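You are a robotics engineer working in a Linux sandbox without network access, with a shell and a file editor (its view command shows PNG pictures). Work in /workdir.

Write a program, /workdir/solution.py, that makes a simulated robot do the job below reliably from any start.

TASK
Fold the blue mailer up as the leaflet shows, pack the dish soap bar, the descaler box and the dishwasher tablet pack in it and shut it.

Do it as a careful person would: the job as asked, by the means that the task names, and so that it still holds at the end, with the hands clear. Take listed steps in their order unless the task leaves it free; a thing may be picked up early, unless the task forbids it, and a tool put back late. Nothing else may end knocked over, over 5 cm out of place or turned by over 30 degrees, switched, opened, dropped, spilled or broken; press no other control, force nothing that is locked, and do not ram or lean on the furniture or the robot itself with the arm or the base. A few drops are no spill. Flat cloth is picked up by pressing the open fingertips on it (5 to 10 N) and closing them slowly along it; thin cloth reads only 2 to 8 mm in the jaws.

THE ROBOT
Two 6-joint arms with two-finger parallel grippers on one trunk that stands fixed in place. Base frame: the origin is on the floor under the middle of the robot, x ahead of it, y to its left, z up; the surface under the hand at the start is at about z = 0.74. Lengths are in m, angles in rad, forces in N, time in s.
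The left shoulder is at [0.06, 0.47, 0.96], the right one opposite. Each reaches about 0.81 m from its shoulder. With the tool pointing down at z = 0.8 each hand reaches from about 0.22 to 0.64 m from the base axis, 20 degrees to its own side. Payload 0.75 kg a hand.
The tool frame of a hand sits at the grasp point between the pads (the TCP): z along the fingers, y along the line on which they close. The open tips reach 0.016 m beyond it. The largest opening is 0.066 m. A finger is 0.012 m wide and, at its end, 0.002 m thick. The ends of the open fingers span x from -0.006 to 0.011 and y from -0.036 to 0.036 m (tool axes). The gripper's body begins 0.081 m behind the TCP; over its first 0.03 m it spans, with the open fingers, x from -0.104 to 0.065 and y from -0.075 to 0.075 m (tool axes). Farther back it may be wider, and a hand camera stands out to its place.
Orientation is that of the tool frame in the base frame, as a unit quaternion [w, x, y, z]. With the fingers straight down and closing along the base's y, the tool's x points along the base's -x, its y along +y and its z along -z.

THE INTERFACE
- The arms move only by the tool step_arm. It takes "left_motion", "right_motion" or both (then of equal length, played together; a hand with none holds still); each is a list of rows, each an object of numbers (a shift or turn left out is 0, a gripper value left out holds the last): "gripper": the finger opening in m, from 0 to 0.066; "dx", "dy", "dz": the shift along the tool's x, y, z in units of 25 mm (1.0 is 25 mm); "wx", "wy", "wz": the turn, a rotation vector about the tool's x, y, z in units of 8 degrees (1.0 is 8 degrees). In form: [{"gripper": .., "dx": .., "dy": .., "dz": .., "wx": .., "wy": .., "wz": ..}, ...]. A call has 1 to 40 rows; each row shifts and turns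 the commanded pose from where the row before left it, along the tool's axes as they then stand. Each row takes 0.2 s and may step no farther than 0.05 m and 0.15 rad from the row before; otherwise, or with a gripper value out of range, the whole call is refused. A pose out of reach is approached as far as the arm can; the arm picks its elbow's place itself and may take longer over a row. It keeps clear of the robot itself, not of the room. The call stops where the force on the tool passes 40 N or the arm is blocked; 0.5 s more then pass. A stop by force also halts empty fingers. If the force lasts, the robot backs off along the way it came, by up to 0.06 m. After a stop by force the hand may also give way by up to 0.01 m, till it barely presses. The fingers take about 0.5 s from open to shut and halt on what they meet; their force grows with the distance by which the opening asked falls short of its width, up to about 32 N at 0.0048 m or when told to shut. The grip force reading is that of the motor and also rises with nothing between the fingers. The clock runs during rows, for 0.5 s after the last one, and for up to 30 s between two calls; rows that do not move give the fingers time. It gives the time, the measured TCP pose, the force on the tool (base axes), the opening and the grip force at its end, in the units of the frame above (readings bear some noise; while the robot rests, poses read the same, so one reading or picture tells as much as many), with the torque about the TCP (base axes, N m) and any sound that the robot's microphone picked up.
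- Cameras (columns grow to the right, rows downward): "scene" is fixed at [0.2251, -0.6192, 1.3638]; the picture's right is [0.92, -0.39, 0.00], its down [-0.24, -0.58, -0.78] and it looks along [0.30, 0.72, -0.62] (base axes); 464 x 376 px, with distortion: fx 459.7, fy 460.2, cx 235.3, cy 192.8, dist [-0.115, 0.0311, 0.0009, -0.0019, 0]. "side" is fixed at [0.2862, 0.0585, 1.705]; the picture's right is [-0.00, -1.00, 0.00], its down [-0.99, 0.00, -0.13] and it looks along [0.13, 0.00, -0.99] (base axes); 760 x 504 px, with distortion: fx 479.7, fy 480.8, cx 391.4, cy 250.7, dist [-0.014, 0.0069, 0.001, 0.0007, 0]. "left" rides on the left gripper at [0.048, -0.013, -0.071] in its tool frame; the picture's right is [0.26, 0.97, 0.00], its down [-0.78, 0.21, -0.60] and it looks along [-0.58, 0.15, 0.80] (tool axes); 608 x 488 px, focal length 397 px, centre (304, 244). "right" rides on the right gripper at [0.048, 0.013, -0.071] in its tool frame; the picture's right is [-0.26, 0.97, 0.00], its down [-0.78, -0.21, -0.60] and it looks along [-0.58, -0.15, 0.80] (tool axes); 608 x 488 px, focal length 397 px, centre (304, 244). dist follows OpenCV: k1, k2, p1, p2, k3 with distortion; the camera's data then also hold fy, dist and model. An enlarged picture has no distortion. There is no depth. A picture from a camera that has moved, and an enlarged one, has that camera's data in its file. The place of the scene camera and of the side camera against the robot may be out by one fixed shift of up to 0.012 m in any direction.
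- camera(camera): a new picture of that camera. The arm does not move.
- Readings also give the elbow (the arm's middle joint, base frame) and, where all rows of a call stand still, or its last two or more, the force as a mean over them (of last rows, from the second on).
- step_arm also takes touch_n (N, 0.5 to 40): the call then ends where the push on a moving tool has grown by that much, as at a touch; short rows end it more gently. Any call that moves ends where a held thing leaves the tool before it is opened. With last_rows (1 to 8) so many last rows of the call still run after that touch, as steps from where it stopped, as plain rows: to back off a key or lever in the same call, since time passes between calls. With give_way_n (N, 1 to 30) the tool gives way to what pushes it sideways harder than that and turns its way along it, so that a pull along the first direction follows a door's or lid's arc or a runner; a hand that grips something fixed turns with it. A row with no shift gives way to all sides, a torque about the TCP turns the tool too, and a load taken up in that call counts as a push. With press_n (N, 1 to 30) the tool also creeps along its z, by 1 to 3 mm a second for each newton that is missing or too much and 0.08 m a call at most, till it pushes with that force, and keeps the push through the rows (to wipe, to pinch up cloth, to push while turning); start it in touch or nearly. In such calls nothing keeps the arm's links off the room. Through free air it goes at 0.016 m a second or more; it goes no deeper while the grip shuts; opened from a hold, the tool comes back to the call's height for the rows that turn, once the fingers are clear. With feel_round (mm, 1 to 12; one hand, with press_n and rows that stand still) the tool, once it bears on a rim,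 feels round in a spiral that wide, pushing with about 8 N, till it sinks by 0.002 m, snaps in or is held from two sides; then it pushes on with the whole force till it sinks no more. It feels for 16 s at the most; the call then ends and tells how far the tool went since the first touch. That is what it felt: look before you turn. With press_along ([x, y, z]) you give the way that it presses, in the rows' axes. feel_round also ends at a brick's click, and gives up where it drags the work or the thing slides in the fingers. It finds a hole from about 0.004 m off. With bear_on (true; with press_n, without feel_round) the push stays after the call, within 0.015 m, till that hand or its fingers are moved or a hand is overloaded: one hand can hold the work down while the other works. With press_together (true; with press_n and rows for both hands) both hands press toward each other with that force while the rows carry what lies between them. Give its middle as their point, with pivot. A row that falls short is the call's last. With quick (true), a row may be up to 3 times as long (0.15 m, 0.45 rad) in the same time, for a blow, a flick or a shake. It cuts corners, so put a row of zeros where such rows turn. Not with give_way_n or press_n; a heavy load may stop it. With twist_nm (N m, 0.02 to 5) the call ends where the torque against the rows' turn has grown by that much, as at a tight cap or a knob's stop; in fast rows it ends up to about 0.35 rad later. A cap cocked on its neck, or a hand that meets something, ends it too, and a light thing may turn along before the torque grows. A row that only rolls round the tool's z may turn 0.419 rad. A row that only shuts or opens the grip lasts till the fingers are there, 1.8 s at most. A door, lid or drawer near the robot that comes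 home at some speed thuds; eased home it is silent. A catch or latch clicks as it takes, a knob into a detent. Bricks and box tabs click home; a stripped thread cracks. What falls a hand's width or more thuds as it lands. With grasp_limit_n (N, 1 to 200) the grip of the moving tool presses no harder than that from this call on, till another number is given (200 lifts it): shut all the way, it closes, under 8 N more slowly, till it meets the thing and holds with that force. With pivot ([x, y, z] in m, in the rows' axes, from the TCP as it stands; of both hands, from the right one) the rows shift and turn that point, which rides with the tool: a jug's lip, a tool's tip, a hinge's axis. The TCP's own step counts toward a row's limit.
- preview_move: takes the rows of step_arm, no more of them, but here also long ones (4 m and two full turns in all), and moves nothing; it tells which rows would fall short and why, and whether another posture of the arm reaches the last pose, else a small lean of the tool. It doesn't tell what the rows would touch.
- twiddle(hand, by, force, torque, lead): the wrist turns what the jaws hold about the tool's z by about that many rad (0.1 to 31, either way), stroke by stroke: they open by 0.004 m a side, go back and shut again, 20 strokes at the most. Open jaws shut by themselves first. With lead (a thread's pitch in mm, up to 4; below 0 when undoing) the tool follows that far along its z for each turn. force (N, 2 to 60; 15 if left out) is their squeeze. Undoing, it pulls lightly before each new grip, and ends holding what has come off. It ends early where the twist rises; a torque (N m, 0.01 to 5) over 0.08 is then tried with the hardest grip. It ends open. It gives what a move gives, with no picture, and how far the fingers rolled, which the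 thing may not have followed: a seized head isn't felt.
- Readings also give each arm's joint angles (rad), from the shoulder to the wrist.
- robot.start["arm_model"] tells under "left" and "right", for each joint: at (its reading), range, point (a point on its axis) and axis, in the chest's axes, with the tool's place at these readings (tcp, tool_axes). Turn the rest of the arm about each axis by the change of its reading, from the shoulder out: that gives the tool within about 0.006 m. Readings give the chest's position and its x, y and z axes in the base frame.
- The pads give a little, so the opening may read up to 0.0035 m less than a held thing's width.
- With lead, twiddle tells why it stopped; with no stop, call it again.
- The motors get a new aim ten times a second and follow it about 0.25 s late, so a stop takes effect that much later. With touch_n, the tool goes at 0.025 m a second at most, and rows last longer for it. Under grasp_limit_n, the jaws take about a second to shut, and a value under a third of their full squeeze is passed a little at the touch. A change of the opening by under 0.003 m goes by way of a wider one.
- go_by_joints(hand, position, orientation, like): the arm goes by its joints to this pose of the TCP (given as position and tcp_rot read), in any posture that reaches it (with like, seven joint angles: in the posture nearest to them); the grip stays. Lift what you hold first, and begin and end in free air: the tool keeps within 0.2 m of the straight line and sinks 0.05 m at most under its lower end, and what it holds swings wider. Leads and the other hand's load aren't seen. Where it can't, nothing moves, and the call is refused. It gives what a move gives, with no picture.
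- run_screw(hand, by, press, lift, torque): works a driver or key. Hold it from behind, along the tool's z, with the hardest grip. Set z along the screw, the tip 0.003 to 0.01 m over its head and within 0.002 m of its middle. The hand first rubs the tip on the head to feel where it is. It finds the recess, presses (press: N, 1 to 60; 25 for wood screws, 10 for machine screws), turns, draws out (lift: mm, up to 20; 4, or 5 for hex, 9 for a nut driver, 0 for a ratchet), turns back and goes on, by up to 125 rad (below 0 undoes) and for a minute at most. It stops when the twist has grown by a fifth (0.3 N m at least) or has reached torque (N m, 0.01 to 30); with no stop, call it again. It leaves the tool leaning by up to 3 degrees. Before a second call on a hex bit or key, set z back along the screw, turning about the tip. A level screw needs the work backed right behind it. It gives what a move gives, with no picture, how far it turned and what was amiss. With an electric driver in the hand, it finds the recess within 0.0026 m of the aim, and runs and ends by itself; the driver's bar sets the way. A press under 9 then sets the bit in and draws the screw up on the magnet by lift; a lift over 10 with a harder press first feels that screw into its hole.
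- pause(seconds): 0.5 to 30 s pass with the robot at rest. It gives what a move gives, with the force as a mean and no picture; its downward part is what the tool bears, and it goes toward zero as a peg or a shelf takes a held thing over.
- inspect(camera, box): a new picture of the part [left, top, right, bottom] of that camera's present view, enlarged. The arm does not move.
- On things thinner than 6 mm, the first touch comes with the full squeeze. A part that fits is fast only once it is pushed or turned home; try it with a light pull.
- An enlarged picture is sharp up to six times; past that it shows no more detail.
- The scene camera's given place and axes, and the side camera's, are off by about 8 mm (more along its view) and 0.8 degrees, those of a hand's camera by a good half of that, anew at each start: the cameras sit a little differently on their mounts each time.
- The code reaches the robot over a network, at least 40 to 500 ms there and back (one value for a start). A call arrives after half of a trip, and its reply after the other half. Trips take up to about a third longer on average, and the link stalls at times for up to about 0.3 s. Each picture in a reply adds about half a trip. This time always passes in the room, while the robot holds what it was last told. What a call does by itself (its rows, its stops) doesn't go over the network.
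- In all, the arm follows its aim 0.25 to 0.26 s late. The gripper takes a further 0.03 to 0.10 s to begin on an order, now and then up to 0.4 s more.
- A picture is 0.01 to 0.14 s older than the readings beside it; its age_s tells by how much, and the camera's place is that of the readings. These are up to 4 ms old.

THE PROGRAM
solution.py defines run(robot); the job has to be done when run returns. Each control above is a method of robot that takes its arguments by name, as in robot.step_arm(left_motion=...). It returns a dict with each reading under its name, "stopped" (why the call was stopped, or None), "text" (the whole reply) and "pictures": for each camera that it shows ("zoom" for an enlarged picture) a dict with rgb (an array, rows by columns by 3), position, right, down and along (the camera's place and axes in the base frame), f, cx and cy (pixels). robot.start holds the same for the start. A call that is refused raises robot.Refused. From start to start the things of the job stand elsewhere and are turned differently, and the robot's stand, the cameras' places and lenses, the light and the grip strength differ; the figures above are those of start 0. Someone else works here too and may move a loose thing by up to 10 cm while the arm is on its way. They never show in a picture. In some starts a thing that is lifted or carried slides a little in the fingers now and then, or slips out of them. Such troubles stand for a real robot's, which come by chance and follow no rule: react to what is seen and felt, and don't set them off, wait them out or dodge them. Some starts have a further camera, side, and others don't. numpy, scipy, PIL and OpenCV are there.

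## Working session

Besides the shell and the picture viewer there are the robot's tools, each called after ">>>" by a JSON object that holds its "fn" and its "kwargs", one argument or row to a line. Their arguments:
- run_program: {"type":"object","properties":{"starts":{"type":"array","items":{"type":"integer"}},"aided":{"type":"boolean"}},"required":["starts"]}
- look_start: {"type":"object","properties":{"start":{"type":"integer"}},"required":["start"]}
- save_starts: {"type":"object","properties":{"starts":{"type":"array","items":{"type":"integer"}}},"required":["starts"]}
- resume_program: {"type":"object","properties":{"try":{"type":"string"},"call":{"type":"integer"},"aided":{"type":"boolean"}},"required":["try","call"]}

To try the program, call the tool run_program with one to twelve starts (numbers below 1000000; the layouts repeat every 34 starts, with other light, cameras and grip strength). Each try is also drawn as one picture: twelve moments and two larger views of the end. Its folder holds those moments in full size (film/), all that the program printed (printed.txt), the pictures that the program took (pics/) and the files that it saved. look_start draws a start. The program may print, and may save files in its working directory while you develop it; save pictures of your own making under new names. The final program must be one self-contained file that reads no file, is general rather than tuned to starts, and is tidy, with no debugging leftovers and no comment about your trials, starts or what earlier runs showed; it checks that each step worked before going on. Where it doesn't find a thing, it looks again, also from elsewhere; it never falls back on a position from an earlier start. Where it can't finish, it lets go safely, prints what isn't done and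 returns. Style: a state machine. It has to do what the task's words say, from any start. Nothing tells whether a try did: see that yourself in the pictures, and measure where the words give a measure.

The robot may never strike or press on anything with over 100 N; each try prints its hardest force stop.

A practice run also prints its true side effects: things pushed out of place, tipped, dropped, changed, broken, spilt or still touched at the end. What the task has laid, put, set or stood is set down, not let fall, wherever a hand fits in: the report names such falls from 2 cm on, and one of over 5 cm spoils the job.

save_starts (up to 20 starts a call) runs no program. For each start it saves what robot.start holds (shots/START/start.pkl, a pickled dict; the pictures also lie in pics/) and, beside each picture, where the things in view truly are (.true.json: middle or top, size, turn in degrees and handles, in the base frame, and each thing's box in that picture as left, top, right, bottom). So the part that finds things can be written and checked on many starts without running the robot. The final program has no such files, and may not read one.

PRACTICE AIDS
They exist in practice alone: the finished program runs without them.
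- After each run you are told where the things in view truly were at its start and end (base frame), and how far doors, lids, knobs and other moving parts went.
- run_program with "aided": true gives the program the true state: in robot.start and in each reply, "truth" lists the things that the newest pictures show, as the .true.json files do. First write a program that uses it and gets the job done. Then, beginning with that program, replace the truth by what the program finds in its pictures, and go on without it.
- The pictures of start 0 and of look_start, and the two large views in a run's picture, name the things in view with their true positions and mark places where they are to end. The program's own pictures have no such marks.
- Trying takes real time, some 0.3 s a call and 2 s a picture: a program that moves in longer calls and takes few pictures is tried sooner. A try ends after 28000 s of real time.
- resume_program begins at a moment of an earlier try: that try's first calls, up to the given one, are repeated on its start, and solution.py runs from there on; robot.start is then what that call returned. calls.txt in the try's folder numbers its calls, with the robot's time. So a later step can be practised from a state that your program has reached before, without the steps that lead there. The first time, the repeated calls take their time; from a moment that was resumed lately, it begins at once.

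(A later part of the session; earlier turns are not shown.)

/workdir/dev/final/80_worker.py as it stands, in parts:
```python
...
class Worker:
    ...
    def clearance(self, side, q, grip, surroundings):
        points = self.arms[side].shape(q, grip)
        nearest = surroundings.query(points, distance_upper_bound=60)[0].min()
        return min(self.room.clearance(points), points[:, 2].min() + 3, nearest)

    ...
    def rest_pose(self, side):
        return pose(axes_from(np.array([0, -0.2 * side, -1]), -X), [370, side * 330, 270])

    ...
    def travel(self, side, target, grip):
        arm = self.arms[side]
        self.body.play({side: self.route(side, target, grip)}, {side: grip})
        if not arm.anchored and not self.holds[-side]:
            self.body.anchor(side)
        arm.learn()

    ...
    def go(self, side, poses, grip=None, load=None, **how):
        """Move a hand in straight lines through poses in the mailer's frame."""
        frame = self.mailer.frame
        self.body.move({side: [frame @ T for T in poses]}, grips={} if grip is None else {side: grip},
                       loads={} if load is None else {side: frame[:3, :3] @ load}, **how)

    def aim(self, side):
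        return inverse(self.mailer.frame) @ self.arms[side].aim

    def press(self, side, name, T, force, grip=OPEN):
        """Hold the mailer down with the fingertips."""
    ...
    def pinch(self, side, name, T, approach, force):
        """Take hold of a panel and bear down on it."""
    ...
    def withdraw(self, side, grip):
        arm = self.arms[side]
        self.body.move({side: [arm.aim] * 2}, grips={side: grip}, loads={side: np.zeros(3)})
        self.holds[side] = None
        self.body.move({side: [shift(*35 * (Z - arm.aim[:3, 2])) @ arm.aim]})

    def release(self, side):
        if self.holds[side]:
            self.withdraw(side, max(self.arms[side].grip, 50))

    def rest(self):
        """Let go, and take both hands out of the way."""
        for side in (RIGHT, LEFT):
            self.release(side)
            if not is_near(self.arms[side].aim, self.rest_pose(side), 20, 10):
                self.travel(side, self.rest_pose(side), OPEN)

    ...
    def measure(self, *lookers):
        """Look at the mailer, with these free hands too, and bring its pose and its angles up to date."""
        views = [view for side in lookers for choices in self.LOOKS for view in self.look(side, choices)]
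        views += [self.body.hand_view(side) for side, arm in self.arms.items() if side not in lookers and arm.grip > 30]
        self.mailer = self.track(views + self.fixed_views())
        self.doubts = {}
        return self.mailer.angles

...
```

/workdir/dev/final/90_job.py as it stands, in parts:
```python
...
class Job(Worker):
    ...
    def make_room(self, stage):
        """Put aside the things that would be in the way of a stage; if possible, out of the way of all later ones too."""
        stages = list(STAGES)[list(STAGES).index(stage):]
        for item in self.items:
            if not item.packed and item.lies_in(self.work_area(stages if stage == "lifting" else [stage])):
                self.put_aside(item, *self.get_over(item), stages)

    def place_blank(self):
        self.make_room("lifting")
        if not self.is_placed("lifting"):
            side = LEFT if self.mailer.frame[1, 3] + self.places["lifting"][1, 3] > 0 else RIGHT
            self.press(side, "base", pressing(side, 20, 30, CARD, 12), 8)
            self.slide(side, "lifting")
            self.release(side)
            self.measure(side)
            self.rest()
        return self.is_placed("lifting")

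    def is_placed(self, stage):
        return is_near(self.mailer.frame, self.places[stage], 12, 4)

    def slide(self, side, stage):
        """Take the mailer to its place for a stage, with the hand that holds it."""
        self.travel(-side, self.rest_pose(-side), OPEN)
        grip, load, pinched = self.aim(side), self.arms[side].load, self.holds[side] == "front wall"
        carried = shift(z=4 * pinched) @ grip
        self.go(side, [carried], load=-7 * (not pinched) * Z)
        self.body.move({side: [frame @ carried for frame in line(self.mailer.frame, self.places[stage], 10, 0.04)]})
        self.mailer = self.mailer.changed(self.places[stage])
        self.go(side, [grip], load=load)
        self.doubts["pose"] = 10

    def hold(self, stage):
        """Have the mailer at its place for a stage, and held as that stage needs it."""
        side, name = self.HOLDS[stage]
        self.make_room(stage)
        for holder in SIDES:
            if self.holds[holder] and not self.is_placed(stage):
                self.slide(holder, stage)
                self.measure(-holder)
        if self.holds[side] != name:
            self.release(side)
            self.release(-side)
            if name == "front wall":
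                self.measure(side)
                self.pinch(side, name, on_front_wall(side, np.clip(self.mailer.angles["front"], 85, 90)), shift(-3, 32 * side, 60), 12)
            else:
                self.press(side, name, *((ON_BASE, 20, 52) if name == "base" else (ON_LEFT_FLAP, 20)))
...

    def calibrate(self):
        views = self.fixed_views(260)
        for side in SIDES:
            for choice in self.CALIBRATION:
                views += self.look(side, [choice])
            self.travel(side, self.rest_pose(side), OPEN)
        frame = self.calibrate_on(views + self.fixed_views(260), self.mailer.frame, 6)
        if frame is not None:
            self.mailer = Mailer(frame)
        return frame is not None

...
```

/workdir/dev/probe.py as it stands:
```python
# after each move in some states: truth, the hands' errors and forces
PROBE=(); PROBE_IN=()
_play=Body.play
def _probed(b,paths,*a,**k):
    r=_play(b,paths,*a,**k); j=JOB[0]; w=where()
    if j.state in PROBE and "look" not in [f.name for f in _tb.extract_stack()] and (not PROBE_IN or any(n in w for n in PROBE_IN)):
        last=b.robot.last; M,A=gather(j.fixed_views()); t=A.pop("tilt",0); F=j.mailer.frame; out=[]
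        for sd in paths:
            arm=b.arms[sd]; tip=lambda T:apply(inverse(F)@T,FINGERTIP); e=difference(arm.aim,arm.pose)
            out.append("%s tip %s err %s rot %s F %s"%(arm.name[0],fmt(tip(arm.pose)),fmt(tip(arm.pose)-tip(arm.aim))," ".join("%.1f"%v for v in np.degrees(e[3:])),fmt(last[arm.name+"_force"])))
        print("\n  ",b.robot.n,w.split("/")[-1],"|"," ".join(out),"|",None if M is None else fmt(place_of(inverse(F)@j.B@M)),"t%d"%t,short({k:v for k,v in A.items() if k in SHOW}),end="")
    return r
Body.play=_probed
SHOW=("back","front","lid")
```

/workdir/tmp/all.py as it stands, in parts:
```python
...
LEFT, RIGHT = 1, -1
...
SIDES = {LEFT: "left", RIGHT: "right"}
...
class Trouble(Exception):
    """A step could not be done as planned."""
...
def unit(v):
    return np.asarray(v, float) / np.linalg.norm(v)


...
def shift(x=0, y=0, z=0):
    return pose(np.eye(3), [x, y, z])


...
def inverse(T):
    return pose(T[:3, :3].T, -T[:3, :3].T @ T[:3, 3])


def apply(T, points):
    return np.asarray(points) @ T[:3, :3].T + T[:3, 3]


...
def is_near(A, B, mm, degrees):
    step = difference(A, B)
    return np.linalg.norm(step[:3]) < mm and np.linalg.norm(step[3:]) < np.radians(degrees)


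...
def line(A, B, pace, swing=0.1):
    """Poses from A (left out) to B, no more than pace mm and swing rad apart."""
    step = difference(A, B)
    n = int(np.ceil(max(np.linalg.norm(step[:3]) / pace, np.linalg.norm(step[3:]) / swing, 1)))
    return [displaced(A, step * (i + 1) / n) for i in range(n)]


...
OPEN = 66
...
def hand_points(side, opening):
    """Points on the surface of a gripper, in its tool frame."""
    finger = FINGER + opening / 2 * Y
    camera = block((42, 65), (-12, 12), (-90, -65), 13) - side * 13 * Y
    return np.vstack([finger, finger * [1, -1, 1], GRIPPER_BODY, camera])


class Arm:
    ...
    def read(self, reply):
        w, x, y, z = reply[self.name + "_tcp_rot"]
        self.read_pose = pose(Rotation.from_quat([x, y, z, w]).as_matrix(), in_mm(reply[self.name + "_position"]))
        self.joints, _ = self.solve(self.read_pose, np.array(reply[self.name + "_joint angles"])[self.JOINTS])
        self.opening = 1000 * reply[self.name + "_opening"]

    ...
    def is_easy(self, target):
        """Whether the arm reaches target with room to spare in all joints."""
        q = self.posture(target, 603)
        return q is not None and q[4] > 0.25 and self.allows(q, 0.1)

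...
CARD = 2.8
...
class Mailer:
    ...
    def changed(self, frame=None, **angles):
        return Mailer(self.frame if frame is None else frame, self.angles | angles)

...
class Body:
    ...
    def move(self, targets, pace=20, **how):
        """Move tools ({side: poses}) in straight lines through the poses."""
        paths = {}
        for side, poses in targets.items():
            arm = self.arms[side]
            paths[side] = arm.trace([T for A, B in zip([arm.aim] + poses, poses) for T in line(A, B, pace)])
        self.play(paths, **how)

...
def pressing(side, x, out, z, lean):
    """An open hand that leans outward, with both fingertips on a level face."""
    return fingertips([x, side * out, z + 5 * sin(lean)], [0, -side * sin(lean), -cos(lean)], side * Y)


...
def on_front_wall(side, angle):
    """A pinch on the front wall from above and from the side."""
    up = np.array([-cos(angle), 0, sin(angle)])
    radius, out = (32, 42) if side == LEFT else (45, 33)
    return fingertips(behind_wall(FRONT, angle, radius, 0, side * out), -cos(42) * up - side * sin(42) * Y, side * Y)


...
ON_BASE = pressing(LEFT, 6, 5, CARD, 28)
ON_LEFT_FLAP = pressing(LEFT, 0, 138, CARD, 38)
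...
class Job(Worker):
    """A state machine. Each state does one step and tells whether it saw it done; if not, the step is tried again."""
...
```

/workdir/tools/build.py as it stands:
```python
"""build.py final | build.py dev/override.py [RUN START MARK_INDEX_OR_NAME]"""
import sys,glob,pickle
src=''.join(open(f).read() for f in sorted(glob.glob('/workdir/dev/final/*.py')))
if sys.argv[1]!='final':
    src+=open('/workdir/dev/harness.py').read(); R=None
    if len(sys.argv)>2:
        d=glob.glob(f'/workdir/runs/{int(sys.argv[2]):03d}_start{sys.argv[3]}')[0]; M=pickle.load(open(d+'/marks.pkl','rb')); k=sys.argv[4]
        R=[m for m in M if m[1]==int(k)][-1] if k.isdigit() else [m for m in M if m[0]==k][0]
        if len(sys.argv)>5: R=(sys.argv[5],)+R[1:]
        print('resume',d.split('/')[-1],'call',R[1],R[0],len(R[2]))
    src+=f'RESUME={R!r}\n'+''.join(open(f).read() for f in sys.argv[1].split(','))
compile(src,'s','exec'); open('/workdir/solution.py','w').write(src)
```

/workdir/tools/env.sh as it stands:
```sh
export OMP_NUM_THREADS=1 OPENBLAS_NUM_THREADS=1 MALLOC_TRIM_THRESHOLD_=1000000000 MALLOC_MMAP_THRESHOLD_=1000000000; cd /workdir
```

```bash
cd /workdir; . tools/env.sh; python3 - <<'EOF'
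p='dev/final/90_job.py'; s=open(p).read()
a=s.index("    def place_blank(self):"); b=s.index("    def calibrate(self):")
s=s[:a]+'''    def place_blank(self):
        self.make_room("lifting")
        if not self.is_placed("lifting"):
            self.drag("lifting")
        return self.is_placed("lifting")

    def is_placed(self, stage):
        return is_near(self.mailer.frame, self.places[stage], 12, 4)

    def drag(self, stage):
        """Press on the flat parts with the shut fingers of both hands, and draw the mailer to its place for a stage."""
        def way(side):
            spots = [(0, 130), (0, 190), (-25, 170), (25, 170), (0, 90), (-75, 100), (150, 100)]
            for (x, out), lean in itertools.product(spots[:7 if self.mailer.angles["front"] < 10 else 5], (20, 35)):
                poses = [shift(*apply(frame, [x, side * out, 0])) @ pressing(side, 0, 0, CARD, lean) for frame in frames]
                if all(self.arms[side].is_easy(T) and self.room.clearance(apply(T, hand_points(side, 0))) > 8
                       for T in (shift(z=35) @ poses[0], poses[0], poses[-1])):
                    return poses

        frames = [self.mailer.frame, *line(self.mailer.frame, self.places[stage], 15, 0.06)]
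        ways = {side: poses for side in SIDES if (poses := way(side))}
        if not ways:
            raise Trouble("neither hand can draw the mailer to its place")
        self.rest()
        for side, poses in ways.items():
            self.press(side, "card", inverse(frames[0]) @ poses[0], 9, 0)
        self.body.move({side: poses[:1] for side, poses in ways.items()},
                       loads={side: 3 * unit(poses[-1][:3, 3] - poses[0][:3, 3]) - 9 * Z for side, poses in ways.items()})
        self.body.move({side: poses[1:] for side, poses in ways.items()})
        self.mailer, self.doubts["pose"] = self.mailer.changed(frames[-1]), 15
        self.rest()
        self.measure(RIGHT)

    def carry(self, side, stage):
        """Take the mailer to its place for a stage, with the hand that pinches its front wall."""
        self.travel(-side, self.rest_pose(-side), OPEN)
        grip, load = self.aim(side), self.arms[side].load
        self.go(side, [shift(z=4) @ grip], load=0 * Z)
        self.body.move({side: [frame @ shift(z=4) @ grip for frame in line(self.mailer.frame, self.places[stage], 10, 0.04)]})
        self.mailer, self.doubts["pose"] = self.mailer.changed(self.places[stage]), 10
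        self.go(side, [grip], load=load)
        self.measure(-side)

    def hold(self, stage):
        """Have the mailer at its place for a stage, and held as that stage needs it."""
        side, name = self.HOLDS[stage]
        self.make_room(stage)
        if not self.is_placed(stage):
            for holder in SIDES:
                if self.holds[holder] == "front wall":
                    self.carry(holder, stage)
            if name != "front wall":
                self.drag(stage)
        if self.holds[side] != name:
            self.release(side)
            self.release(-side)
            if name == "front wall":
                self.measure(side)
                self.pinch(side, name, on_front_wall(side, np.clip(self.mailer.angles["front"], 85, 90)), shift(-3, 32 * side, 60), 12)
            else:
                self.press(side, name, *((ON_BASE, 20, 52) if name == "base" else (ON_LEFT_FLAP, 20)))
            self.measure(-side)
            if name == "front wall" and not self.is_placed(stage):
                self.carry(side, stage)

'''+s[b:]
open(p,'w').write(s)
p='dev/final/80_worker.py'; s=open(p).read()
s=s.replace('''            self.withdraw(side, max(self.arms[side].grip, 50))''','''            self.withdraw(side, 0 if self.holds[side] == "card" else max(self.arms[side].grip, 50))''')
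open(p,'w').write(s)
EOF
cat tools/mock.py; (timeout 500 python3 tools/mock.py 0 6 21 22 1 3 2>&1 | tail -20)
```

```text
"""mock.py START... : dry run of the Job with perfect vision; prints troubles and near misses"""
exec(open('/workdir/tools/fl.py').read())
import traceback, collections
VERB=os.environ.get('V')
class Mock:
    class Refused(Exception): pass
    def __init__(s,n): s.start=start(n); s.r={k:v for k,v in s.start.items()}; s.r['stopped']=None; s.t=0; s.n=0; s.pics=0; s.notes={}
    def note(s,kind,v):
        w=[f.name for f in traceback.extract_stack() if f.name in vars(Job) or f.name in('look','survey_views')]; k=(s.job.state,w[-1],kind)
        s.notes[k]=min(s.notes.get(k,999),round(v))
    def step_arm(s,**kw):
        j=s.job; s.n+=1; n=max(len(v) for k,v in kw.items() if k.endswith('motion')); s.t+=0.8+0.2*n; G={}
        for side,a in j.arms.items():
            rows=kw.get(a.name+'_motion',[]); G[side]=[]
            for row in rows:
                d=np.array([row.get(k,0) for k in ('dx','dy','dz')])*25; w=np.array([row.get(k,0) for k in ('wx','wy','wz')])*np.radians(8)
                assert np.linalg.norm(d)<=50 and np.linalg.norm(w)<=0.15,(d,w)
                q=TR[side].pop(0)
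                if 'gripper' in row: assert 0<=row['gripper']<=.066; s.r[a.name+'_opening']=row['gripper']
                G[side].append((q,s.r[a.name+'_opening']*1000))
                if abs(q[4])<0.22: s.note('q5',np.degrees(q[4]))
            if rows:
                T=a.chain(q)[0]; x,y,z,w=Rotation.from_matrix(T[:3,:3]).as_quat(); s.r.update({a.name+'_position':T[:3,3]/1000+TABLE_TOP,a.name+'_tcp_rot':[w,x,y,z],a.name+'_joint angles':np.insert(q,2,0)})
            else: G[side]=[(a.joints,a.opening)]*n
        its=[i.points() for i in j.items if i.frame is not None and not i.packed]; tree=cKDTree(np.vstack(its)) if its else None
        for i in range(0,n):
            P={k:j.arms[k].shape(G[k][i][0],max(G[k][i][1],j.arms[k].grip if len(j.arms[k].held) else 0)) for k in G}
            g=cKDTree(P[1]).query(P[-1],distance_upper_bound=30)[0].min()
            if g<12: s.note('arms',g)
            for k in G:
                if SIDES[k]+'_motion' not in kw: continue
                c=j.room.clearance(P[k])
                if c<8:
                    p=P[k][np.argmin([j.room.clearance(p[None]) for p in P[k]])]; s.note('plate' if p[0]<200 else 'rack' if p[1]>j.room.rack-30 else 'leaflet',c)
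                if P[k][:,2].min()<-2: s.note('low',P[k][:,2].min())
                if tree and not any(f.name in('pick_up','set_down','draw_in') for f in traceback.extract_stack()):
                    g=tree.query(P[k],distance_upper_bound=30)[0].min()
                    if g<6: s.note('item',g)
        r=dict(s.r)
        for side,a in j.arms.items():
            if r[a.name+'_opening']==0:
                r[a.name+'_opening']=0.002
                for it in j.items:
                    if j.holds[side] is it or it.frame is not None and not it.packed and np.linalg.norm(it.frame[:3,3]-1000*(r[a.name+'_position']-TABLE_TOP))<30: r[a.name+'_opening']=it.size[1]/1000
        if kw.get('grasp_limit_n')==10: r['heard']='click'
        return r
    def go_by_joints(s,**k): s.t+=1.5; return dict(s.r)
    def pause(s,seconds): s.t+=seconds; return dict(s.r)
TR={1:[],-1:[]}; _o=Arm.rows
def rows(a,path,load): TR[a.side]+=list(path); return _o(a,path,load)
Arm.rows=rows
def nopic(b,*a,**k): b.robot.pics+=1; b.robot.t+=.5
Body.hand_view=Body.fixed_view=nopic
class Dry(Job):
    def survey(s):
        s.survey_views(); n=s.n; views=[View(p,k) for k,p in start(n)['pictures'].items() if k in('side','scene')]; frame=true_M(n); T=truth(n)
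        s.room.find_edges(views,frame)
        for it in s.items: t=T[it.name]; it.frame=on_table(t['centre'][0]*1000,t['centre'][1]*1000,t['yaw'])
        s.mailer=Mailer(frame); s.room.set_heights(ROOMS[n%34]['heights']); s.room.rack=ROOMS[n%34]['rack']; s.room.front=ROOMS[n%34]['front']; s.room.right=ROOMS[n%34]['right']; s.choose_places(); return True
    def calibrate_on(s,views,frame,least): s.ncal=len(views); return frame
    def track(s,views): return s.mailer
    def sight_item(s,side,item): return True
    def step(s,state):
        t=s.body.robot.t; c=time.process_time(); ok=Job.step(s,state)
        if VERB: print('  ',state,ok,'%ds cpu %.1f'%(s.body.robot.t-t,time.process_time()-c))
        if not ok: s.tries=s.TRIES-1
        return ok
    def give_up(s): print('   GAVE UP at',s.state)
    def recover(s): pass
    def set_down(s,side,item,lean,frame,h):
        if h<70: print('   park',s.state[:8],lean,item.name[:8],SIDES[side],place_of(frame).round())
        Job.set_down(s,side,item,lean,frame,h)
    def draw_in(s,item):
        a=place_of(item.frame); Job.draw_in(s,item); print('   draw',item.name[:8],a.round(),place_of(item.frame).round())
ROOMS=pickle.load(open('/workdir/tmp/rooms.pkl','rb'))
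if __name__=='__main__':
  for n in map(int,sys.argv[1:]):
    m=Mock(n); j=m.job=Dry(m); j.n=n; TR[1].clear(); TR[-1].clear(); c=time.process_time(); R=ROOMS[n%34]
    print('start',n,place_of(true_M(n)).round(),'front',R['front'],'right',R['right'],'rack',R['rack'])
    try: j.run()
    except Exception: print(traceback.format_exc()[-900:])
    print('   ',*[np.int32(place_of(p).round()) for p in j.places.values()],'cal',getattr(j,'ncal',0),'calls',m.n,'pics',m.pics,'t %d cpu %d'%(m.t,time.process_time()-c))
    for k,v in m.notes.items(): print('    ',*k,v)
    sys.stdout.flush()
    [365  10   0] [365  10   0] [365   0   0] [365   0   0] [365   0   0] cal 31 calls 340 pics 183 t 987 cpu 28
start 22 [305.  25.  -1.] front 185 right -345 rack 405.0
   park lay the  15 descaler left [465. 300.   0.]
   park lay the  15 dishwash right [ 510. -285.    0.]
    [365  10   0] [365  10   0] [355   0   0] [355   0   0] [365  10   0] cal 31 calls 351 pics 187 t 1025 cpu 30
start 1 [297.  82. -28.] front 190 right -285 rack 435.0
   park lay the  15 dishwash right [ 615. -240.    0.]
    [365  10   0] [365  10   0] [335 -60 -20] [ 345 -130    0] [365  10   0] cal 29 calls 359 pics 189 t 1051 cpu 26
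     stand the back wall up overbend q5 12
start 3 [ 325. -175.   12.] front 195 right -495 rack 245.0
   park lay the  15 descaler left [270. 195.  90.]
   park lay the  15 dishwash right [ 525. -345.    0.]
   park lay the  0 dish soa left [495. 135.  30.]
   park lift the 15 dish soa left [585. 150.   0.]
    [ 395 -110   10] [335 -70   0] [365 -30   0] [365 -30   0] [415 -30 -10] cal 25 calls 378 pics 189 t 1096 cpu 35
     fold the right ears in hold rack 2
     fold the right ears in look rack 8
     raise the left wall raise_side q5 8
     fold the left wing fold_wing rack 8
     fold the left wing look rack 8
```

```bash
cd /workdir; . tools/env.sh; python3 - <<'EOF'
s=open('dev/probe.py').read()
s=s.replace('print("\\n  ",b.robot.n','print(b.robot.n').replace(',end="")',',file=open("probe.txt","a"))')
open('dev/probe.py','w').write(s)
EOF
cat > dev/t.py <<'EOF'
PROBE=("lay the blank straight","stand the back wall up","stand the front wall up"); PROBE_IN=("drag","stand_"); Job.TRIES=2
EOF
python3 tools/build.py dev/aid.py,dev/probe.py,dev/t.py
```

```text
(no output)
```

>>> {"fn": "run_program", "kwargs": {
  "starts": [0,6,22],
  "aided": true
}}

```text
start 0: the program ran to its end; ended at 418 s after 339 calls; force stops 0; side effects: none; picture: runs/067_start0/film.png
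truly, at the start (base frame, m): blue mailer middle [0.348, -0.039, 0.741], turned -71.0 degrees; dish soap bar middle [0.389, 0.256, 0.749], turned -152.0 degrees; blue mailer inside top [0.352, -0.038, 0.743], turned -71.0 degrees; descaler box middle [0.56, 0.254, 0.748], turned -131.0 degrees; dishwasher tablet pack middle [0.512, -0.218, 0.748], turned -144.0 degrees; blue mailer left back ear middle [0.386, 0.08, 0.741], turned to 0.0 degrees (shut 90.0, open 0.0); vent tube middle [0.422, 0.375, 0.8], turned -90.0 degrees; blue mailer left inner wall middle [0.287, 0.134, 0.741], turned to -0.0 degrees (shut 90.0, open 0.0); blue mailer left lid wing middle [0.459, 0.1, 0.741], turned to 0.0 degrees (shut 90.0, open 0.0); blue mailer left wall top middle [0.298, 0.102, 0.741], turned to -0.0 degrees (shut 90.0, open 0.0); blue mailer left outer wall middle [0.31, 0.069, 0.741], turned to -0.0 degrees (shut 90.0, open 0.0); vent tube middle [0.492, 0.375, 0.8], turned -90.0 degrees; blue mailer back wall middle [0.421, -0.014, 0.741], turned to -0.0 degrees (shut 90.0, open 0.0); blue mailer lid middle [0.492, 0.011, 0.741], turned to -0.0 degrees (shut 90.0, open 0.0); blue mailer left front ear middle [0.244, 0.03, 0.741], turned to -0.0 degrees (shut 90.0, open 0.0); blue mailer front wall middle [0.275, -0.065, 0.741], turned to 0.0 degrees (shut 90.0, open 0.0)
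truly, at the end (base frame, m): blue mailer middle [0.361, 0.004, 0.742], turned -86.0 degrees; dish soap bar middle [0.345, 0.3, 0.749], turned -180.0 degrees; blue mailer inside top [0.365, 0.004, 0.743], turned -86.0 degrees; descaler box middle [0.587, 0.271, 0.748], turned -154.0 degrees; dishwasher tablet pack middle [0.508, -0.286, 0.748], turned -180.0 degrees; blue mailer left inner wall middle [0.349, 0.187, 0.742], turned to -0.0 degrees (shut 90.0, open 0.0); blue mailer left wall top middle [0.351, 0.153, 0.742], turned to 1.3 degrees (shut 90.0, open 0.0); blue mailer right front ear middle [0.305, -0.099, 0.767], turned to 13.6 degrees (shut 90.0, open 0.0); blue mailer left outer wall middle [0.354, 0.119, 0.742], turned to -0.0 degrees (shut 90.0, open 0.0); blue mailer left front ear middle [0.289, 0.099, 0.764], turned to 0.0 degrees (shut 90.0, open 0.0); blue mailer left back ear middle [0.426, 0.108, 0.756], turned to 0.0 degrees (shut 90.0, open 0.0); blue mailer left lid wing middle [0.493, 0.107, 0.794], turned to 0.1 degrees (shut 90.0, open 0.0); blue mailer right outer wall middle [0.368, -0.111, 0.742], turned to 0.0 degrees (shut 90.0, open 0.0); blue mailer right wall top middle [0.37, -0.146, 0.742], turned to 0.6 degrees (shut 90.0, open 0.0); blue mailer front wall middle [0.294, 0.0, 0.765], turned to 47.9 degrees (shut 90.0, open 0.0); blue mailer right inner wall middle [0.372, -0.18, 0.742], turned to -0.0 degrees (shut 90.0, open 0.0)
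truly, parts that move: blue mailer left back ear turns from 90 (shut) to 0 (open) degrees: 0 at the start, 0 to 0 on the way, 0 at the end; blue mailer left inner wall turns from 90 (shut) to 0 (open) degrees: -0 at the start, -0 to -0 on the way, -0 at the end; blue mailer left lid wing turns from 90 (shut) to 0 (open) degrees: 0 at the start, 0 to 0.1 on the way, 0.1 at the end; blue mailer left wall top turns from 90 (shut) to 0 (open) degrees: -0 at the start, -0 to 1.7 on the way, 1.3 at the end; blue mailer left outer wall turns from 90 (shut) to 0 (open) degrees: -0 at the start, -0.2 to 0.3 on the way, -0 at the end; blue mailer back wall turns from 90 (shut) to 0 (open) degrees: -0 at the start, -0 to 65 on the way, 29.5 at the end; blue mailer lid turns from 90 (shut) to 0 (open) degrees: -0 at the start, -0.4 to -0 on the way, -0.4 at the end; blue mailer left front ear turns from 90 (shut) to 0 (open) degrees: -0 at the start, -0 to -0 on the way, 0 at the end
survey table #0   cal [3, 5, 1, 1] 349 -39 19 true 348 -39 19
lay blank straight #30      ok 355 8 3  
calibrate #135   cal [11, 14, 2, 2] 357 8 3 true 355 8 3
lift front wall #193      ok 356 9 3  fr48 rfe14
lift back wall #229      ok 356 9 3  ba31 fr48 rbe13 rfe14
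stand back wall up #253 stand the back wall up: the right arm cannot reach [564. -49.  44.]
     FAILED 359 5 3  ba30 fr48 rbe13 rfe14
stand back wall up #295 stand the back wall up: the right arm cannot reach [567. -50.  43.]
     FAILED 361 4 4  ba30 fr48 rbe13 rfe14
Not done: stand the back wall up, stand the front wall up, fold the right ears in, raise the right wall, lock the right wall, fold the left ears in, raise the left wall, lock the left wall, set the box down, pack the descaler box, pack the tablet pack, pack the soap bar, fold the left wing, fold the right wing, shut the lid
calls 339 time 417.4

start 6: the program ran to its end; ended at 699 s after 513 calls; force stops 0; side effects: none; picture: runs/067_start6/film.png
truly, at the start (base frame, m): blue mailer middle [0.365, -0.029, 0.741], turned -127.0 degrees; dish soap bar middle [0.316, 0.228, 0.749], turned 21.0 degrees; blue mailer inside top [0.368, -0.032, 0.743], turned -127.0 degrees; descaler box middle [0.515, 0.229, 0.748], turned -91.0 degrees; dishwasher tablet pack middle [0.52, -0.316, 0.748], turned -39.0 degrees; blue mailer left front ear middle [0.365, 0.096, 0.741], turned to -0.0 degrees (shut 90.0, open 0.0); blue mailer front wall middle [0.304, 0.017, 0.741], turned to 0.0 degrees (shut 90.0, open 0.0); blue mailer left outer wall middle [0.434, 0.063, 0.741], turned to -0.0 degrees (shut 90.0, open 0.0); blue mailer left wall top middle [0.455, 0.091, 0.741], turned to -0.0 degrees (shut 90.0, open 0.0); blue mailer left inner wall middle [0.476, 0.118, 0.741], turned to -0.0 degrees (shut 90.0, open 0.0); blue mailer left back ear middle [0.485, 0.005, 0.741], turned to 0.0 degrees (shut 90.0, open 0.0); vent tube middle [0.422, 0.375, 0.8], turned -90.0 degrees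; blue mailer right front ear middle [0.245, -0.063, 0.741], turned to -0.0 degrees (shut 90.0, open 0.0); blue mailer back wall middle [0.427, -0.076, 0.741], turned to -0.0 degrees (shut 90.0, open 0.0); blue mailer right outer wall middle [0.296, -0.121, 0.741], turned to -0.0 degrees (shut 90.0, open 0.0); blue mailer right wall top middle [0.275, -0.149, 0.741], turned to -0.0 degrees (shut 90.0, open 0.0)
truly, at the end (base frame, m): blue mailer middle [0.3, 0.011, 0.742], turned -113.0 degrees; dish soap bar middle [0.337, 0.299, 0.749], turned -2.0 degrees; blue mailer inside top [0.304, 0.01, 0.743], turned -113.0 degrees; descaler box middle [0.6, 0.225, 0.748], turned 179.0 degrees; dishwasher tablet pack middle [0.52, -0.316, 0.748], turned -39.0 degrees; blue mailer left inner wall middle [0.373, 0.18, 0.742], turned to -0.5 degrees (shut 90.0, open 0.0); blue mailer left wall top middle [0.359, 0.149, 0.742], turned to 0.9 degrees (shut 90.0, open 0.0); blue mailer left outer wall middle [0.345, 0.117, 0.742], turned to -0.0 degrees (shut 90.0, open 0.0); blue mailer left front ear middle [0.278, 0.129, 0.763], turned to -0.9 degrees (shut 90.0, open 0.0); blue mailer left back ear middle [0.388, 0.082, 0.77], turned to -1.2 degrees (shut 90.0, open 0.0); blue mailer left lid wing middle [0.402, 0.071, 0.845], turned to 0.0 degrees (shut 90.0, open 0.0); blue mailer right lid wing middle [0.327, -0.103, 0.845], turned to 1.3 degrees (shut 90.0, open 0.0); blue mailer right front ear middle [0.203, -0.055, 0.766], turned to 13.3 degrees (shut 90.0, open 0.0); blue mailer right wall top middle [0.241, -0.127, 0.742], turned to 0.8 degrees (shut 90.0, open 0.0); blue mailer right inner wall middle [0.228, -0.158, 0.742], turned to 0.8 degrees (shut 90.0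, open 0.0); blue mailer right back ear middle [0.308, -0.1, 0.771], turned to 5.5 degrees (shut 90.0, open 0.0)
truly, parts that move: blue mailer left front ear turns from 90 (shut) to 0 (open) degrees: -0 at the start, -1.1 to -0 on the way, -0.9 at the end; blue mailer front wall turns from 90 (shut) to 0 (open) degrees: 0 at the start, 0 to 88.8 on the way, 46.5 at the end; blue mailer left outer wall turns from 90 (shut) to 0 (open) degrees: -0 at the start, -0.3 to 2.2 on the way, -0 at the end; blue mailer left wall top turns from 90 (shut) to 0 (open) degrees: -0 at the start, -0 to 2.4 on the way, 0.9 at the end; blue mailer left inner wall turns from 90 (shut) to 0 (open) degrees: -0 at the start, -0.5 to -0 on the way, -0.5 at the end; blue mailer left back ear turns from 90 (shut) to 0 (open) degrees: 0 at the start, -2 to 0.1 on the way, -1.2 at the end; blue mailer right front ear turns from 90 (shut) to 0 (open) degrees: -0 at the start, -0 to 28.6 on the way, 13.3 at the end; blue mailer back wall turns from 90 (shut) to 0 (open) degrees: -0 at the start, -0 to 135.4 on the way, 75.9 at the end
survey table #0   cal [3, 6, 1, 1] 364 -28 -37 true 365 -29 -37
lay blank straight #30      FAILED 360 2 -9  
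lay blank straight #130      ok 352 5 -3  
calibrate #191   cal [11, 14, 2, 2] 351 6 -3 true 352 5 -3
lift front wall #249      ok 353 8 -3  fr49 rfe14
lift back wall #285      ok 352 9 -3  ba31 fr49 rbe14 rfe14
stand back wall up #309      FAILED 302 6 -20  ba76 rbe6 rfe13
stand back wall up #372      FAILED 299 13 -23  ba78 rbe6
Not done: stand the back wall up, stand the front wall up, fold the right ears in, raise the right wall, lock the right wall, fold the left ears in, raise the left wall, lock the left wall, set the box down, pack the descaler box, pack the tablet pack, pack the soap bar, fold the left wing, fold the right wing, shut the lid
calls 513 time 696.8

start 22: the program ran to its end; ended at 468 s after 446 calls; force stops 0; side effects: parcel right front ear is still touched; picture: runs/067_start22/film.png
truly, at the start (base frame, m): blue mailer middle [0.305, 0.025, 0.741], turned -91.0 degrees; dish soap bar middle [0.287, 0.337, 0.749], turned -31.0 degrees; blue mailer inside top [0.309, 0.025, 0.743], turned -91.0 degrees; descaler box middle [0.521, 0.192, 0.748], turned -110.0 degrees; dishwasher tablet pack middle [0.476, -0.189, 0.748], turned -54.0 degrees; vent tube middle [0.442, 0.425, 0.8], turned -90.0 degrees; vent tube middle [0.372, 0.425, 0.8], turned -90.0 degrees; vent tube middle [0.512, 0.425, 0.8], turned -90.0 degrees; blue mailer right wall top middle [0.303, -0.125, 0.741], turned to -0.0 degrees (shut 90.0, open 0.0); blue mailer right outer wall middle [0.304, -0.09, 0.741], turned to -0.0 degrees (shut 90.0, open 0.0); blue mailer right back ear middle [0.379, -0.075, 0.741], turned to 0.0 degrees (shut 90.0, open 0.0); blue mailer right inner wall middle [0.303, -0.159, 0.741], turned to -0.0 degrees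 (shut 90.0, open 0.0); blue mailer right front ear middle [0.229, -0.074, 0.741], turned to -0.0 degrees (shut 90.0, open 0.0); blue mailer right lid wing middle [0.456, -0.071, 0.741], turned to 0.0 degrees (shut 90.0, open 0.0); blue mailer back wall middle [0.382, 0.024, 0.741], turned to -0.0 degrees (shut 90.0, open 0.0); blue mailer front wall middle [0.228, 0.026, 0.741], turned to 0.0 degrees (shut 90.0, open 0.0)
truly, at the end (base frame, m): blue mailer middle [0.291, 0.023, 0.741], turned -116.0 degrees; dish soap bar middle [0.287, 0.337, 0.749], turned -31.0 degrees; blue mailer inside top [0.294, 0.021, 0.743], turned -116.0 degrees; descaler box middle [0.463, 0.302, 0.748], turned 178.0 degrees; dishwasher tablet pack middle [0.481, -0.288, 0.748], turned 0.0 degrees; blue mailer left inner wall middle [0.37, 0.188, 0.742], turned to -0.0 degrees (shut 90.0, open 0.0); blue mailer left wall top middle [0.355, 0.158, 0.742], turned to 0.2 degrees (shut 90.0, open 0.0); blue mailer left outer wall middle [0.34, 0.126, 0.741], turned to -0.0 degrees (shut 90.0, open 0.0); blue mailer left back ear middle [0.382, 0.089, 0.77], turned to -1.4 degrees (shut 90.0, open 0.0); blue mailer left front ear middle [0.275, 0.141, 0.764], turned to 0.0 degrees (shut 90.0, open 0.0); blue mailer left lid wing middle [0.397, 0.077, 0.844], turned to 0.2 degrees (shut 90.0, open 0.0); blue mailer right lid wing middle [0.315, -0.094, 0.844], turned to 1.4 degrees (shut 90.0, open 0.0); blue mailer right front ear middle [0.192, -0.04, 0.767], turned to 14.5 degrees (shut 90.0, open 0.0); blue mailer right wall top middle [0.226, -0.113, 0.742], turned to 1.1 degrees (shut 90.0, open 0.0); blue mailer right inner wall middle [0.211, -0.143, 0.743], turned to 0.9 degrees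 (shut 90.0, open 0.0); blue mailer right outer wall middle [0.241, -0.081, 0.741], turned to -0.0 degrees (shut 90.0, open 0.0)
truly, parts that move: blue mailer right wall top turns from 90 (shut) to 0 (open) degrees: -0 at the start, -0 to 1.1 on the way, 1.1 at the end; blue mailer right outer wall turns from 90 (shut) to 0 (open) degrees: -0 at the start, -0.1 to 0.1 on the way, -0 at the end; blue mailer right back ear turns from 90 (shut) to 0 (open) degrees: 0 at the start, -0.2 to 34.7 on the way, 6.2 at the end; blue mailer right inner wall turns from 90 (shut) to 0 (open) degrees: -0 at the start, -0 to 0.9 on the way, 0.9 at the end; blue mailer right front ear turns from 90 (shut) to 0 (open) degrees: -0 at the start, -0 to 34.3 on the way, 14.5 at the end; blue mailer right lid wing turns from 90 (shut) to 0 (open) degrees: 0 at the start, -2 to 1.5 on the way, 1.4 at the end; blue mailer back wall turns from 90 (shut) to 0 (open) degrees: -0 at the start, -0 to 135.3 on the way, 74.6 at the end; blue mailer front wall turns from 90 (shut) to 0 (open) degrees: 0 at the start, 0 to 85.9 on the way, 48.4 at the end
survey table #0   cal [4, 3, 1, 1] 303 26 -1 true 305 25 -1
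lay blank straight #30      ok 345 10 0  
calibrate #121   cal [13, 14, 2, 2] 343 10 -0 true 345 10 0
lift front wall #183      ok 346 10 0  fr47 rfe14
lift back wall #219      ok 347 12 1  ba31 fr47 rbe14 rfe14
stand back wall up #242      FAILED 292 4 -20  ba72 rbe7 rfe14
stand back wall up #305      FAILED 282 27 -28  ba76 fr61 rbe6 rfe20
Not done: stand the back wall up, stand the front wall up, fold the right ears in, raise the right wall, lock the right wall, fold the left ears in, raise the left wall, lock the left wall, set the box down, pack the descaler box, pack the tablet pack, pack the soap bar, fold the left wing, fold the right wing, shut the lid
calls 446 time 467.6
```

```bash
cd /workdir; head -32 runs/067_start22/probe.txt | cut -c1-200; echo; grep -n "overbend\|stand_back" runs/067_start6/probe.txt | head -9
```

```text
63 drag:1428 | l tip -0 131 40 err -0 1 0 rot 0.0 0.1 0.1 F 0 -0 2 | -0 0 -0 t0 
66 drag:1428 | l tip 0 131 12 err 0 1 1 rot -0.0 -0.1 -0.0 F 1 1 2 | -0 0 -0 t0 
69 drag:1428 | l tip 0 130 10 err 0 0 -1 rot 0.1 0.3 0.1 F -3 3 1 | -0 0 -0 t0 
72 drag:1428 | l tip 1 128 5 err 1 -2 1 rot -0.1 -0.4 -0.1 F -1 2 3 | -0 0 -0 t0 
75 drag:1428 | l tip 1 128 5 err 1 -2 0 rot -0.0 -0.6 -0.8 F -2 1 12 | -0 0 -0 t0 
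78 drag:1428 | r tip -0 -131 40 err -0 -1 0 rot -0.1 0.2 -0.2 F 1 -0 1 | -0 0 -0 t0 
81 drag:1428 | r tip -0 -131 12 err -0 -1 1 rot -0.1 -0.2 0.0 F 0 1 1 | -0 0 -0 t0 
84 drag:1428 | r tip -1 -131 11 err -1 -1 -1 rot 0.1 0.2 0.0 F -1 -2 1 | -0 0 -0 t0 
87 drag:1428 | r tip 0 -130 6 err 0 0 1 rot 0.3 -0.2 0.1 F -1 -2 4 | -0 0 -0 t0 
90 drag:1428 | r tip 0 -130 5 err 0 0 1 rot 0.2 -0.3 0.5 F -2 -2 12 | -0 0 -0 t0 
93 drag:1429 | l tip 2 128 5 err 2 -2 0 rot -0.2 -0.6 -0.6 F -3 1 12 r tip 1 -130 5 err 1 0 1 rot -0.2 -0.7 1.2 F -6 2 12 | 1 -1 1 t0 
96 drag:1431 | l tip 39 115 4 err -1 -0 -0 rot 0.1 -0.1 -0.9 F -7 3 14 r tip 43 -146 5 err -1 -1 1 rot -0.3 -0.8 1.7 F -7 2 11 | 37 -14 1 t0 
99 drag:1433 | r tip 1 -129 6 err 1 1 1 rot 0.3 -0.1 0.2 F -2 -0 1 | -4 1 0 t0 
102 drag:1433 | r tip -0 -141 74 err -0 1 1 rot 0.2 -0.1 0.2 F 2 2 -1 | -4 1 0 t0 
105 drag:1433 | r tip 22 -335 256 err 1 1 2 rot 0.1 -0.3 0.0 F -0 1 -2 | -4 1 0 t0 
108 drag:1433 | l tip 1 129 5 err 1 -1 0 rot 0.0 -0.2 0.1 F -3 2 4 | -2 1 0 t0 
111 drag:1433 | l tip -1 140 70 err -1 -2 -2 rot 0.1 0.2 0.1 F 3 -2 -2 | -2 1 0 t0 
114 drag:1433 | l tip 24 316 254 err 3 -1 -0 rot 0.3 -0.4 -0.1 F -0 0 -2 | -2 1 0 t0 
245 hold:1457 | l tip 5 5 6 err 1 2 0 rot 0.1 -0.2 -0.4 F -1 0 4 | 1 -2 0 t0 ba31 fr47
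248 hold:1457 | l tip 4 21 70 err -0 2 -1 rot 0.2 0.3 0.1 F 2 -3 -2 | 1 -2 0 t0 ba31 fr47
251 hold:1463 | l tip -0 140 40 err -0 2 -0 rot 0.5 0.0 0.1 F 2 -1 -1 | 1 -2 0 t0 ba31 fr47
254 hold:1463 | l tip -0 141 12 err -0 3 -1 rot 0.6 0.1 0.3 F -2 1 2 | 1 -2 0 t0 ba31 fr47
257 hold:1463 | l tip -0 139 12 err -0 1 -1 rot 0.0 0.1 -0.1 F -1 2 2 | 1 -2 0 t0 ba31 fr47
260 hold:1463 | l tip -0 138 6 err -0 -0 1 rot -0.3 -0.0 -0.3 F -3 3 6 | 1 -3 0 t0 ba30 fr47
263 hold:1463 | l tip -0 136 6 err -0 -2 0 rot -0.0 -0.9 -1.7 F 2 -3 26 | 1 -3 0 t0 ba30 fr47
273 stand_back_wall:1517 | r tip 187 -167 59 err -2 -2 -2 rot -0.6 0.6 0.1 F -4 -1 1 | -0 -0 0 t0 ba30 fr47
276 stand_back_wall:1518 | r tip 195 -51 36 err -3 1 2 rot 0.1 0.4 0.2 F -6 -4 1 | -0 -0 0 t0 ba30
279 stand_back_wall:1520 | r tip -46 -53 126 err 3 -1 1 rot 0.3 -0.0 -0.5 F 4 1 -3 | -10 -3 -4 t2 li7
285 stand_back_wall:1522 | r tip 15 -34 45 err 2 1 1 rot 0.3 -0.0 -0.4 F -0 -2 2 | 1 1 0 t0 ba133
288 overbend:1509 | r tip 16 -39 40 err 6 -4 -1 rot -0.2 -0.3 -0.5 F 2 -1 0 | -0 1 0 t0 ba135
291 overbend:1510 | r tip -2 -58 -0 err -1 -23 -27 rot -4.3 0.8 1.2 F 0 -4 3 | -42 -5 -16 t0 ba114
295 overbend:1512 | r tip 4 -33 35 err -0 2 -1 rot 0.1 -0.1 0.3 F 3 3 -2 | -46 -4 -17 t0 ba105

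44:340 stand_back_wall:1517 | r tip 190 -167 52 err -2 -2 -2 rot -0.5 0.0 -0.5 F -4 -1 2 | 0 0 0 t0 ba28 fr47
45:343 stand_back_wall:1518 | r tip 196 -54 26 err -3 -2 -2 rot -0.3 0.3 0.3 F -5 -2 2 | 0 0 0 t0 ba28
46:346 stand_back_wall:1520 | r tip -45 -53 124 err 5 -1 -0 rot 0.2 -0.2 -0.2 F 3 2 -1 | -5 -1 -2 t2 li7
47:352 stand_back_wall:1522 | r tip 16 -35 46 err 3 -0 2 rot 0.1 -0.0 -0.5 F -2 -2 2 | 1 0 -0 t0 ba132
48:355 overbend:1509 | r tip 18 -39 39 err 8 -4 -2 rot -0.4 -0.1 -0.7 F 3 -0 0 | 1 0 -0 t0 ba135
49:358 overbend:1510 | r tip -2 -59 0 err -0 -24 -27 rot -4.7 1.3 1.3 F 0 -4 3 | -41 -5 -16 t0 ba114
50:362 overbend:1512 | r tip 7 -36 35 err 2 -1 -1 rot -0.3 0.1 0.1 F 2 3 -2 | -43 -5 -16 t0 ba105
51:365 stand_back_wall:1525 | r tip 95 -161 48 err 2 -1 -1 rot 0.1 -0.2 -0.1 F 3 1 -3 | -44 -5 -16 t0 ba76 fr47
79:470 stand_back_wall:1517 | r tip 123 -168 134 err -0 -3 -2 rot -0.4 0.2 -0.2 F -2 -0 0 | -0 0 -0 t0 ba67 fr47
```

```bash
cd /workdir; ls runs | tr '\n' ' '; grep -n -i -B1 -A2 "a130\|slid\|press" runs/049_start22/printed.txt | cut -c1-260 | head -50; grep -n -i -A1 "a130\|slid\|press" runs/047_start22/printed.txt | cut -c1-260 | head -30; sed -n 62,72p dev/x.py
```

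```text
003_start0 004_start22 005_start22 006_start12 006_start22 007_start22 008_start22 009_start22 010_start22 011_start22 012_start22 013_start22 014_start22 015_start22 016_start22 017_start22 018_start22 019_start22 020_start12 020_start22 021_start22 022_start22 023_start22 024_start22 025_start22 026_start22 027_start22 028_start22 029_start22 030_start22 031_start22 032_start22 033_start22 034_start22 035_start22 036_start22 037_start22 038_start22 039_start22 040_start22 041_start22 042_start22 043_start22 044_start22 045_start22 046_start22 047_start22 048_start22 049_start22 050_start22 051_start22 052_start22 053_start22 054_start22 055_start22 056_start22 057_start22 058_start22 059_start22 060_start22 061_start22 062_start22 064_start0 064_start10 064_start12 064_start15 064_start17 064_start21 064_start23 064_start28 064_start3 064_start33 064_start5 064_start6 065_start0 065_start21 065_start22 065_start6 066_start22 067_start0 067_start22 067_start6 13-home [0.363, 0.025, 0.742] -90.0
14:a130 L -1 137 6 / 2 -3 24 R -43 -53 125 / 4 1 -2 | Lback ear=-2 Louter=2 Ltop=2 M[-6 -1  5] y-2 t3 Rback ear=14 Rfront ear=14 lid=7
15-home [0.357, 0.024, 0.745] -92.0
16:slid L 1 138 6 / 1 -2 25 R 17 -35 46 / -2 -2 4 | Ltop=2 M[2 1 2] y-2 t0 back=130 lid=2
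17:press L -0 137 6 / 1 -4 26 R -13 -32 25 / 6 -4 18 | Lback ear=-22 Ltop=2 M[-25  -4   1] y-12 t0 Rback ear=-22 back=147
18-147.1
19:press L -0 137 6 / 0 -2 26 R -14 -32 23 / 11 -1 20 | Lback ear=-27 Ltop=2 M[-25  -4   1] y-12 t0 Rback ear=-28 back=149
20-149.1
21-153.1
--
24-135 L 1 145 6 / 0 -1 25 R -11 25 45 / -3 3 2 | Lback ear=-20 Ltop=2 M[2 0 3] y-14 t1 Rfront ear=6 back=88 front=132
25:press L 1 145 6 / 1 -3 25 R 6 25 28 / -10 5 17 | Lback ear=-20 Lfront ear=-30 Ltop=2 M[6 1 1] y-12 t0 Rback ear=-20 Rfront ear=-30 back=88 front=150
26-150.6
27-156.2
14:a130 L 1 137 6 / 1 -4 23 R -43 -53 126 / 4 1 -2 | Lback ear=-3 Louter=3 Ltop=2 M[-2  0  6] y-1 t3 Rback ear=12 Rfront ear=15 lid=7
15-home [0.359, 0.026, 0.746] -91.0
16:slid L 1 137 6 / 1 -4 24 R 18 -35 45 / -2 -2 3 | Ltop=2 M[1 1 2] y-1 t0 back=129
17-a142 L 1 137 6 / 2 -2 23 R 16 -36 40 / 2 -1 3 | Ltop=2 M[1 1 2] y-1 t0 back=134
def side(k,x,u,z,e,g=66,az=0,roll=0,flip=1):
    """hand of side k, pointing inward at elevation e; the lower fingertip at (x,k*u,z)"""
    d=[sd(az)*cd(e),-k*cd(az)*cd(e),-sd(e)]; R=frame(d,[-flip,0,0])@rotv([0,0,np.radians(k*roll)])
    return tool([x,k*u,z],d,R[:,0],k*flip*g/2)
def span(k,x,u,z,t): return tool([x,k*u,z+5*sd(t)],lean(k,t),[0,k,0])
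def go1(b,k,path,load=None,g=None,step=0.02,**kw):
    h=HAND[k]; b.mv(step=step,grip={} if g is None else {h:tuple(v/1000 for v in g) if isinstance(g,tuple) else g/1000},load={} if load is None else {h:load},opts=kw,**{h:path})
def sw1(b,k,T,g=None): h=HAND[k]; b.sw(grip={} if g is None else {h:g/1000},**{h:T}); b.learn(h)
def hold2(b,k,x,u,t,f): grab(b,{HAND[k]:lambda z:span(k,x,u,z,t)},f,0.066)
def look(b,label,k=-1,P=(0,0,40),half=170,g=66,cam="side"):
    b.dyl=g/2 if k==1 else 0; b.snap(label,P,half,cam,dy=-g/2 if k==-1 else 0)
```

```bash
cd /workdir; sed -n 14,34p runs/047_start22/printed.txt | cut -c1-220; for r in 050 051 052 053 054; do echo $r; grep -i "^slid\|^press" runs/${r}_start22/printed.txt | cut -c1-200; done; grep -n "def back3" -A8 dev/e21.py | cut -c1-300;  grep -n "def press" -A4 dev/e23.py | cut -c1-300
```

```text
a130 L 1 137 6 / 1 -4 23 R -43 -53 126 / 4 1 -2 | Lback ear=-3 Louter=3 Ltop=2 M[-2  0  6] y-1 t3 Rback ear=12 Rfront ear=15 lid=7
home [0.359, 0.026, 0.746] -91.0
slid L 1 137 6 / 1 -4 24 R 18 -35 45 / -2 -2 3 | Ltop=2 M[1 1 2] y-1 t0 back=129
a142 L 1 137 6 / 2 -2 23 R 16 -36 40 / 2 -1 3 | Ltop=2 M[1 1 2] y-1 t0 back=134
134.2
a150 L 1 137 6 / 2 -3 24 R 16 -36 38 / 4 1 4 | Lback ear=-2 Ltop=2 M[1 1 2] y-1 t0 back=136
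136.5
a158 L 1 137 6 / 2 -3 24 R 16 -36 35 / 4 0 7 | Lback ear=-4 Ltop=2 M[1 1 2] y-1 t0 Rback ear=-4 back=138
138.6
a164 L 1 137 6 / 1 -3 24 R 15 -36 33 / 4 -0 9 | Lback ear=-7 Ltop=2 M[1 1 2] y-1 t0 Rback ear=-7 back=140
140.5
a170 L 1 137 6 / 3 -2 24 R 16 -35 30 / 5 -1 11 | Lback ear=-12 Ltop=2 M[1 1 2] y-1 t0 Rback ear=-12 back=143
142.7
off L 1 137 6 / 2 -2 23 R 82 -159 45 / 3 1 -2 | Lback ear=-6 Ltop=2 M[-2  0  2] y-2 t0 Rback ear=-2 Rwing=2
wait L 1 137 6 / 1 -3 25 R 82 -160 46 / 3 2 -2 | Lback ear=-6 Ltop=2 M[-2  0  2] y-2 t0 Rback ear=-2 Rwing=2
wait L 1 137 6 / 1 -3 25 R 82 -160 47 / 2 1 -2 | Lback ear=-6 Ltop=2 M[-2  0  2] y-2 t0 Rback ear=-2 Rwing=2
home [0.357, 0.026, 0.742] -92.0
135 L 0 138 6 / 0 0 26 R -11 -5 48 / -3 -0 2 | Lback ear=-6 Ltop=2 M[10  3  4] y2 t1 Rback ear=-2 Rfront ear=9 back=84 front=125
a142 L 0 138 6 / 1 -1 26 R -7 -3 41 / -1 -1 2 | Lback ear=-6 Ltop=2 M[10  3  3] y2 t1 Rback ear=-2 Rfront ear=4 back=84 front=131
131.1
a150 L 0 138 6 / 1 -2 25 R -3 -3 37 / -2 0 7 | Lback ear=-6 Lfront ear=-2 Ltop=2 M[10  3  2] y2 t0 Rback ear=-2 back=84 front=137
050
051
052
053
054
13:def back3(b):
14-    at=lambda a:behind(a,52,35,42)
15-    go1(b,-1,[behind(130+4*s,155-103*s,52-17*s,24+18*s) for s in np.linspace(0,1,9)[1:]]); look(b,"slid",g=0)
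16-    for a in (142,150,158,164,170):
17-        go1(b,-1,at(a),step=0.004); look(b,"a%d"%a,g=0); print(angle(b,"back wall"))
18-        if abs(b.arm["right"].force[2])>26: break
19-    b.take(b.robot.pause(seconds=3)); go1(b,-1,[at(a) for a in (150,140,130,120,110,100,90)]+[behind(80,56,40,42),behind(62,56,45,42),behind(62,56,160,42)],step=0.02); look(b,"off",g=0)
20-    for t in (3,6): b.take(b.robot.pause(seconds=t)); look(b,"wait",g=0)
21-    b.ang={"back":84,"lid":10}; b.avoid=["lid","tuck","left wing","right wing"]
13:def press(b,s,at,name,end=157):
14-    n=lambda a,f:[-s*f*sd(a),0,f*cd(a)]
15-    go1(b,-1,at(138),load=n(138,4)); go1(b,-1,[at(a) for a in np.linspace(141,end,6)],load=n(end,19)); b.take(b.robot.pause(seconds=1)); look(b,"press",g=0); print(angle(b,name))
16-    if not DRY and (angle(b,name) or 0)<end-3: go1(b,-1,at(end+2),load=n(end,23)); look(b,"press",g=0); print(angle(b,name))
17-    b.take(b.robot.pause(seconds=2)); print(angle(b,name))
```

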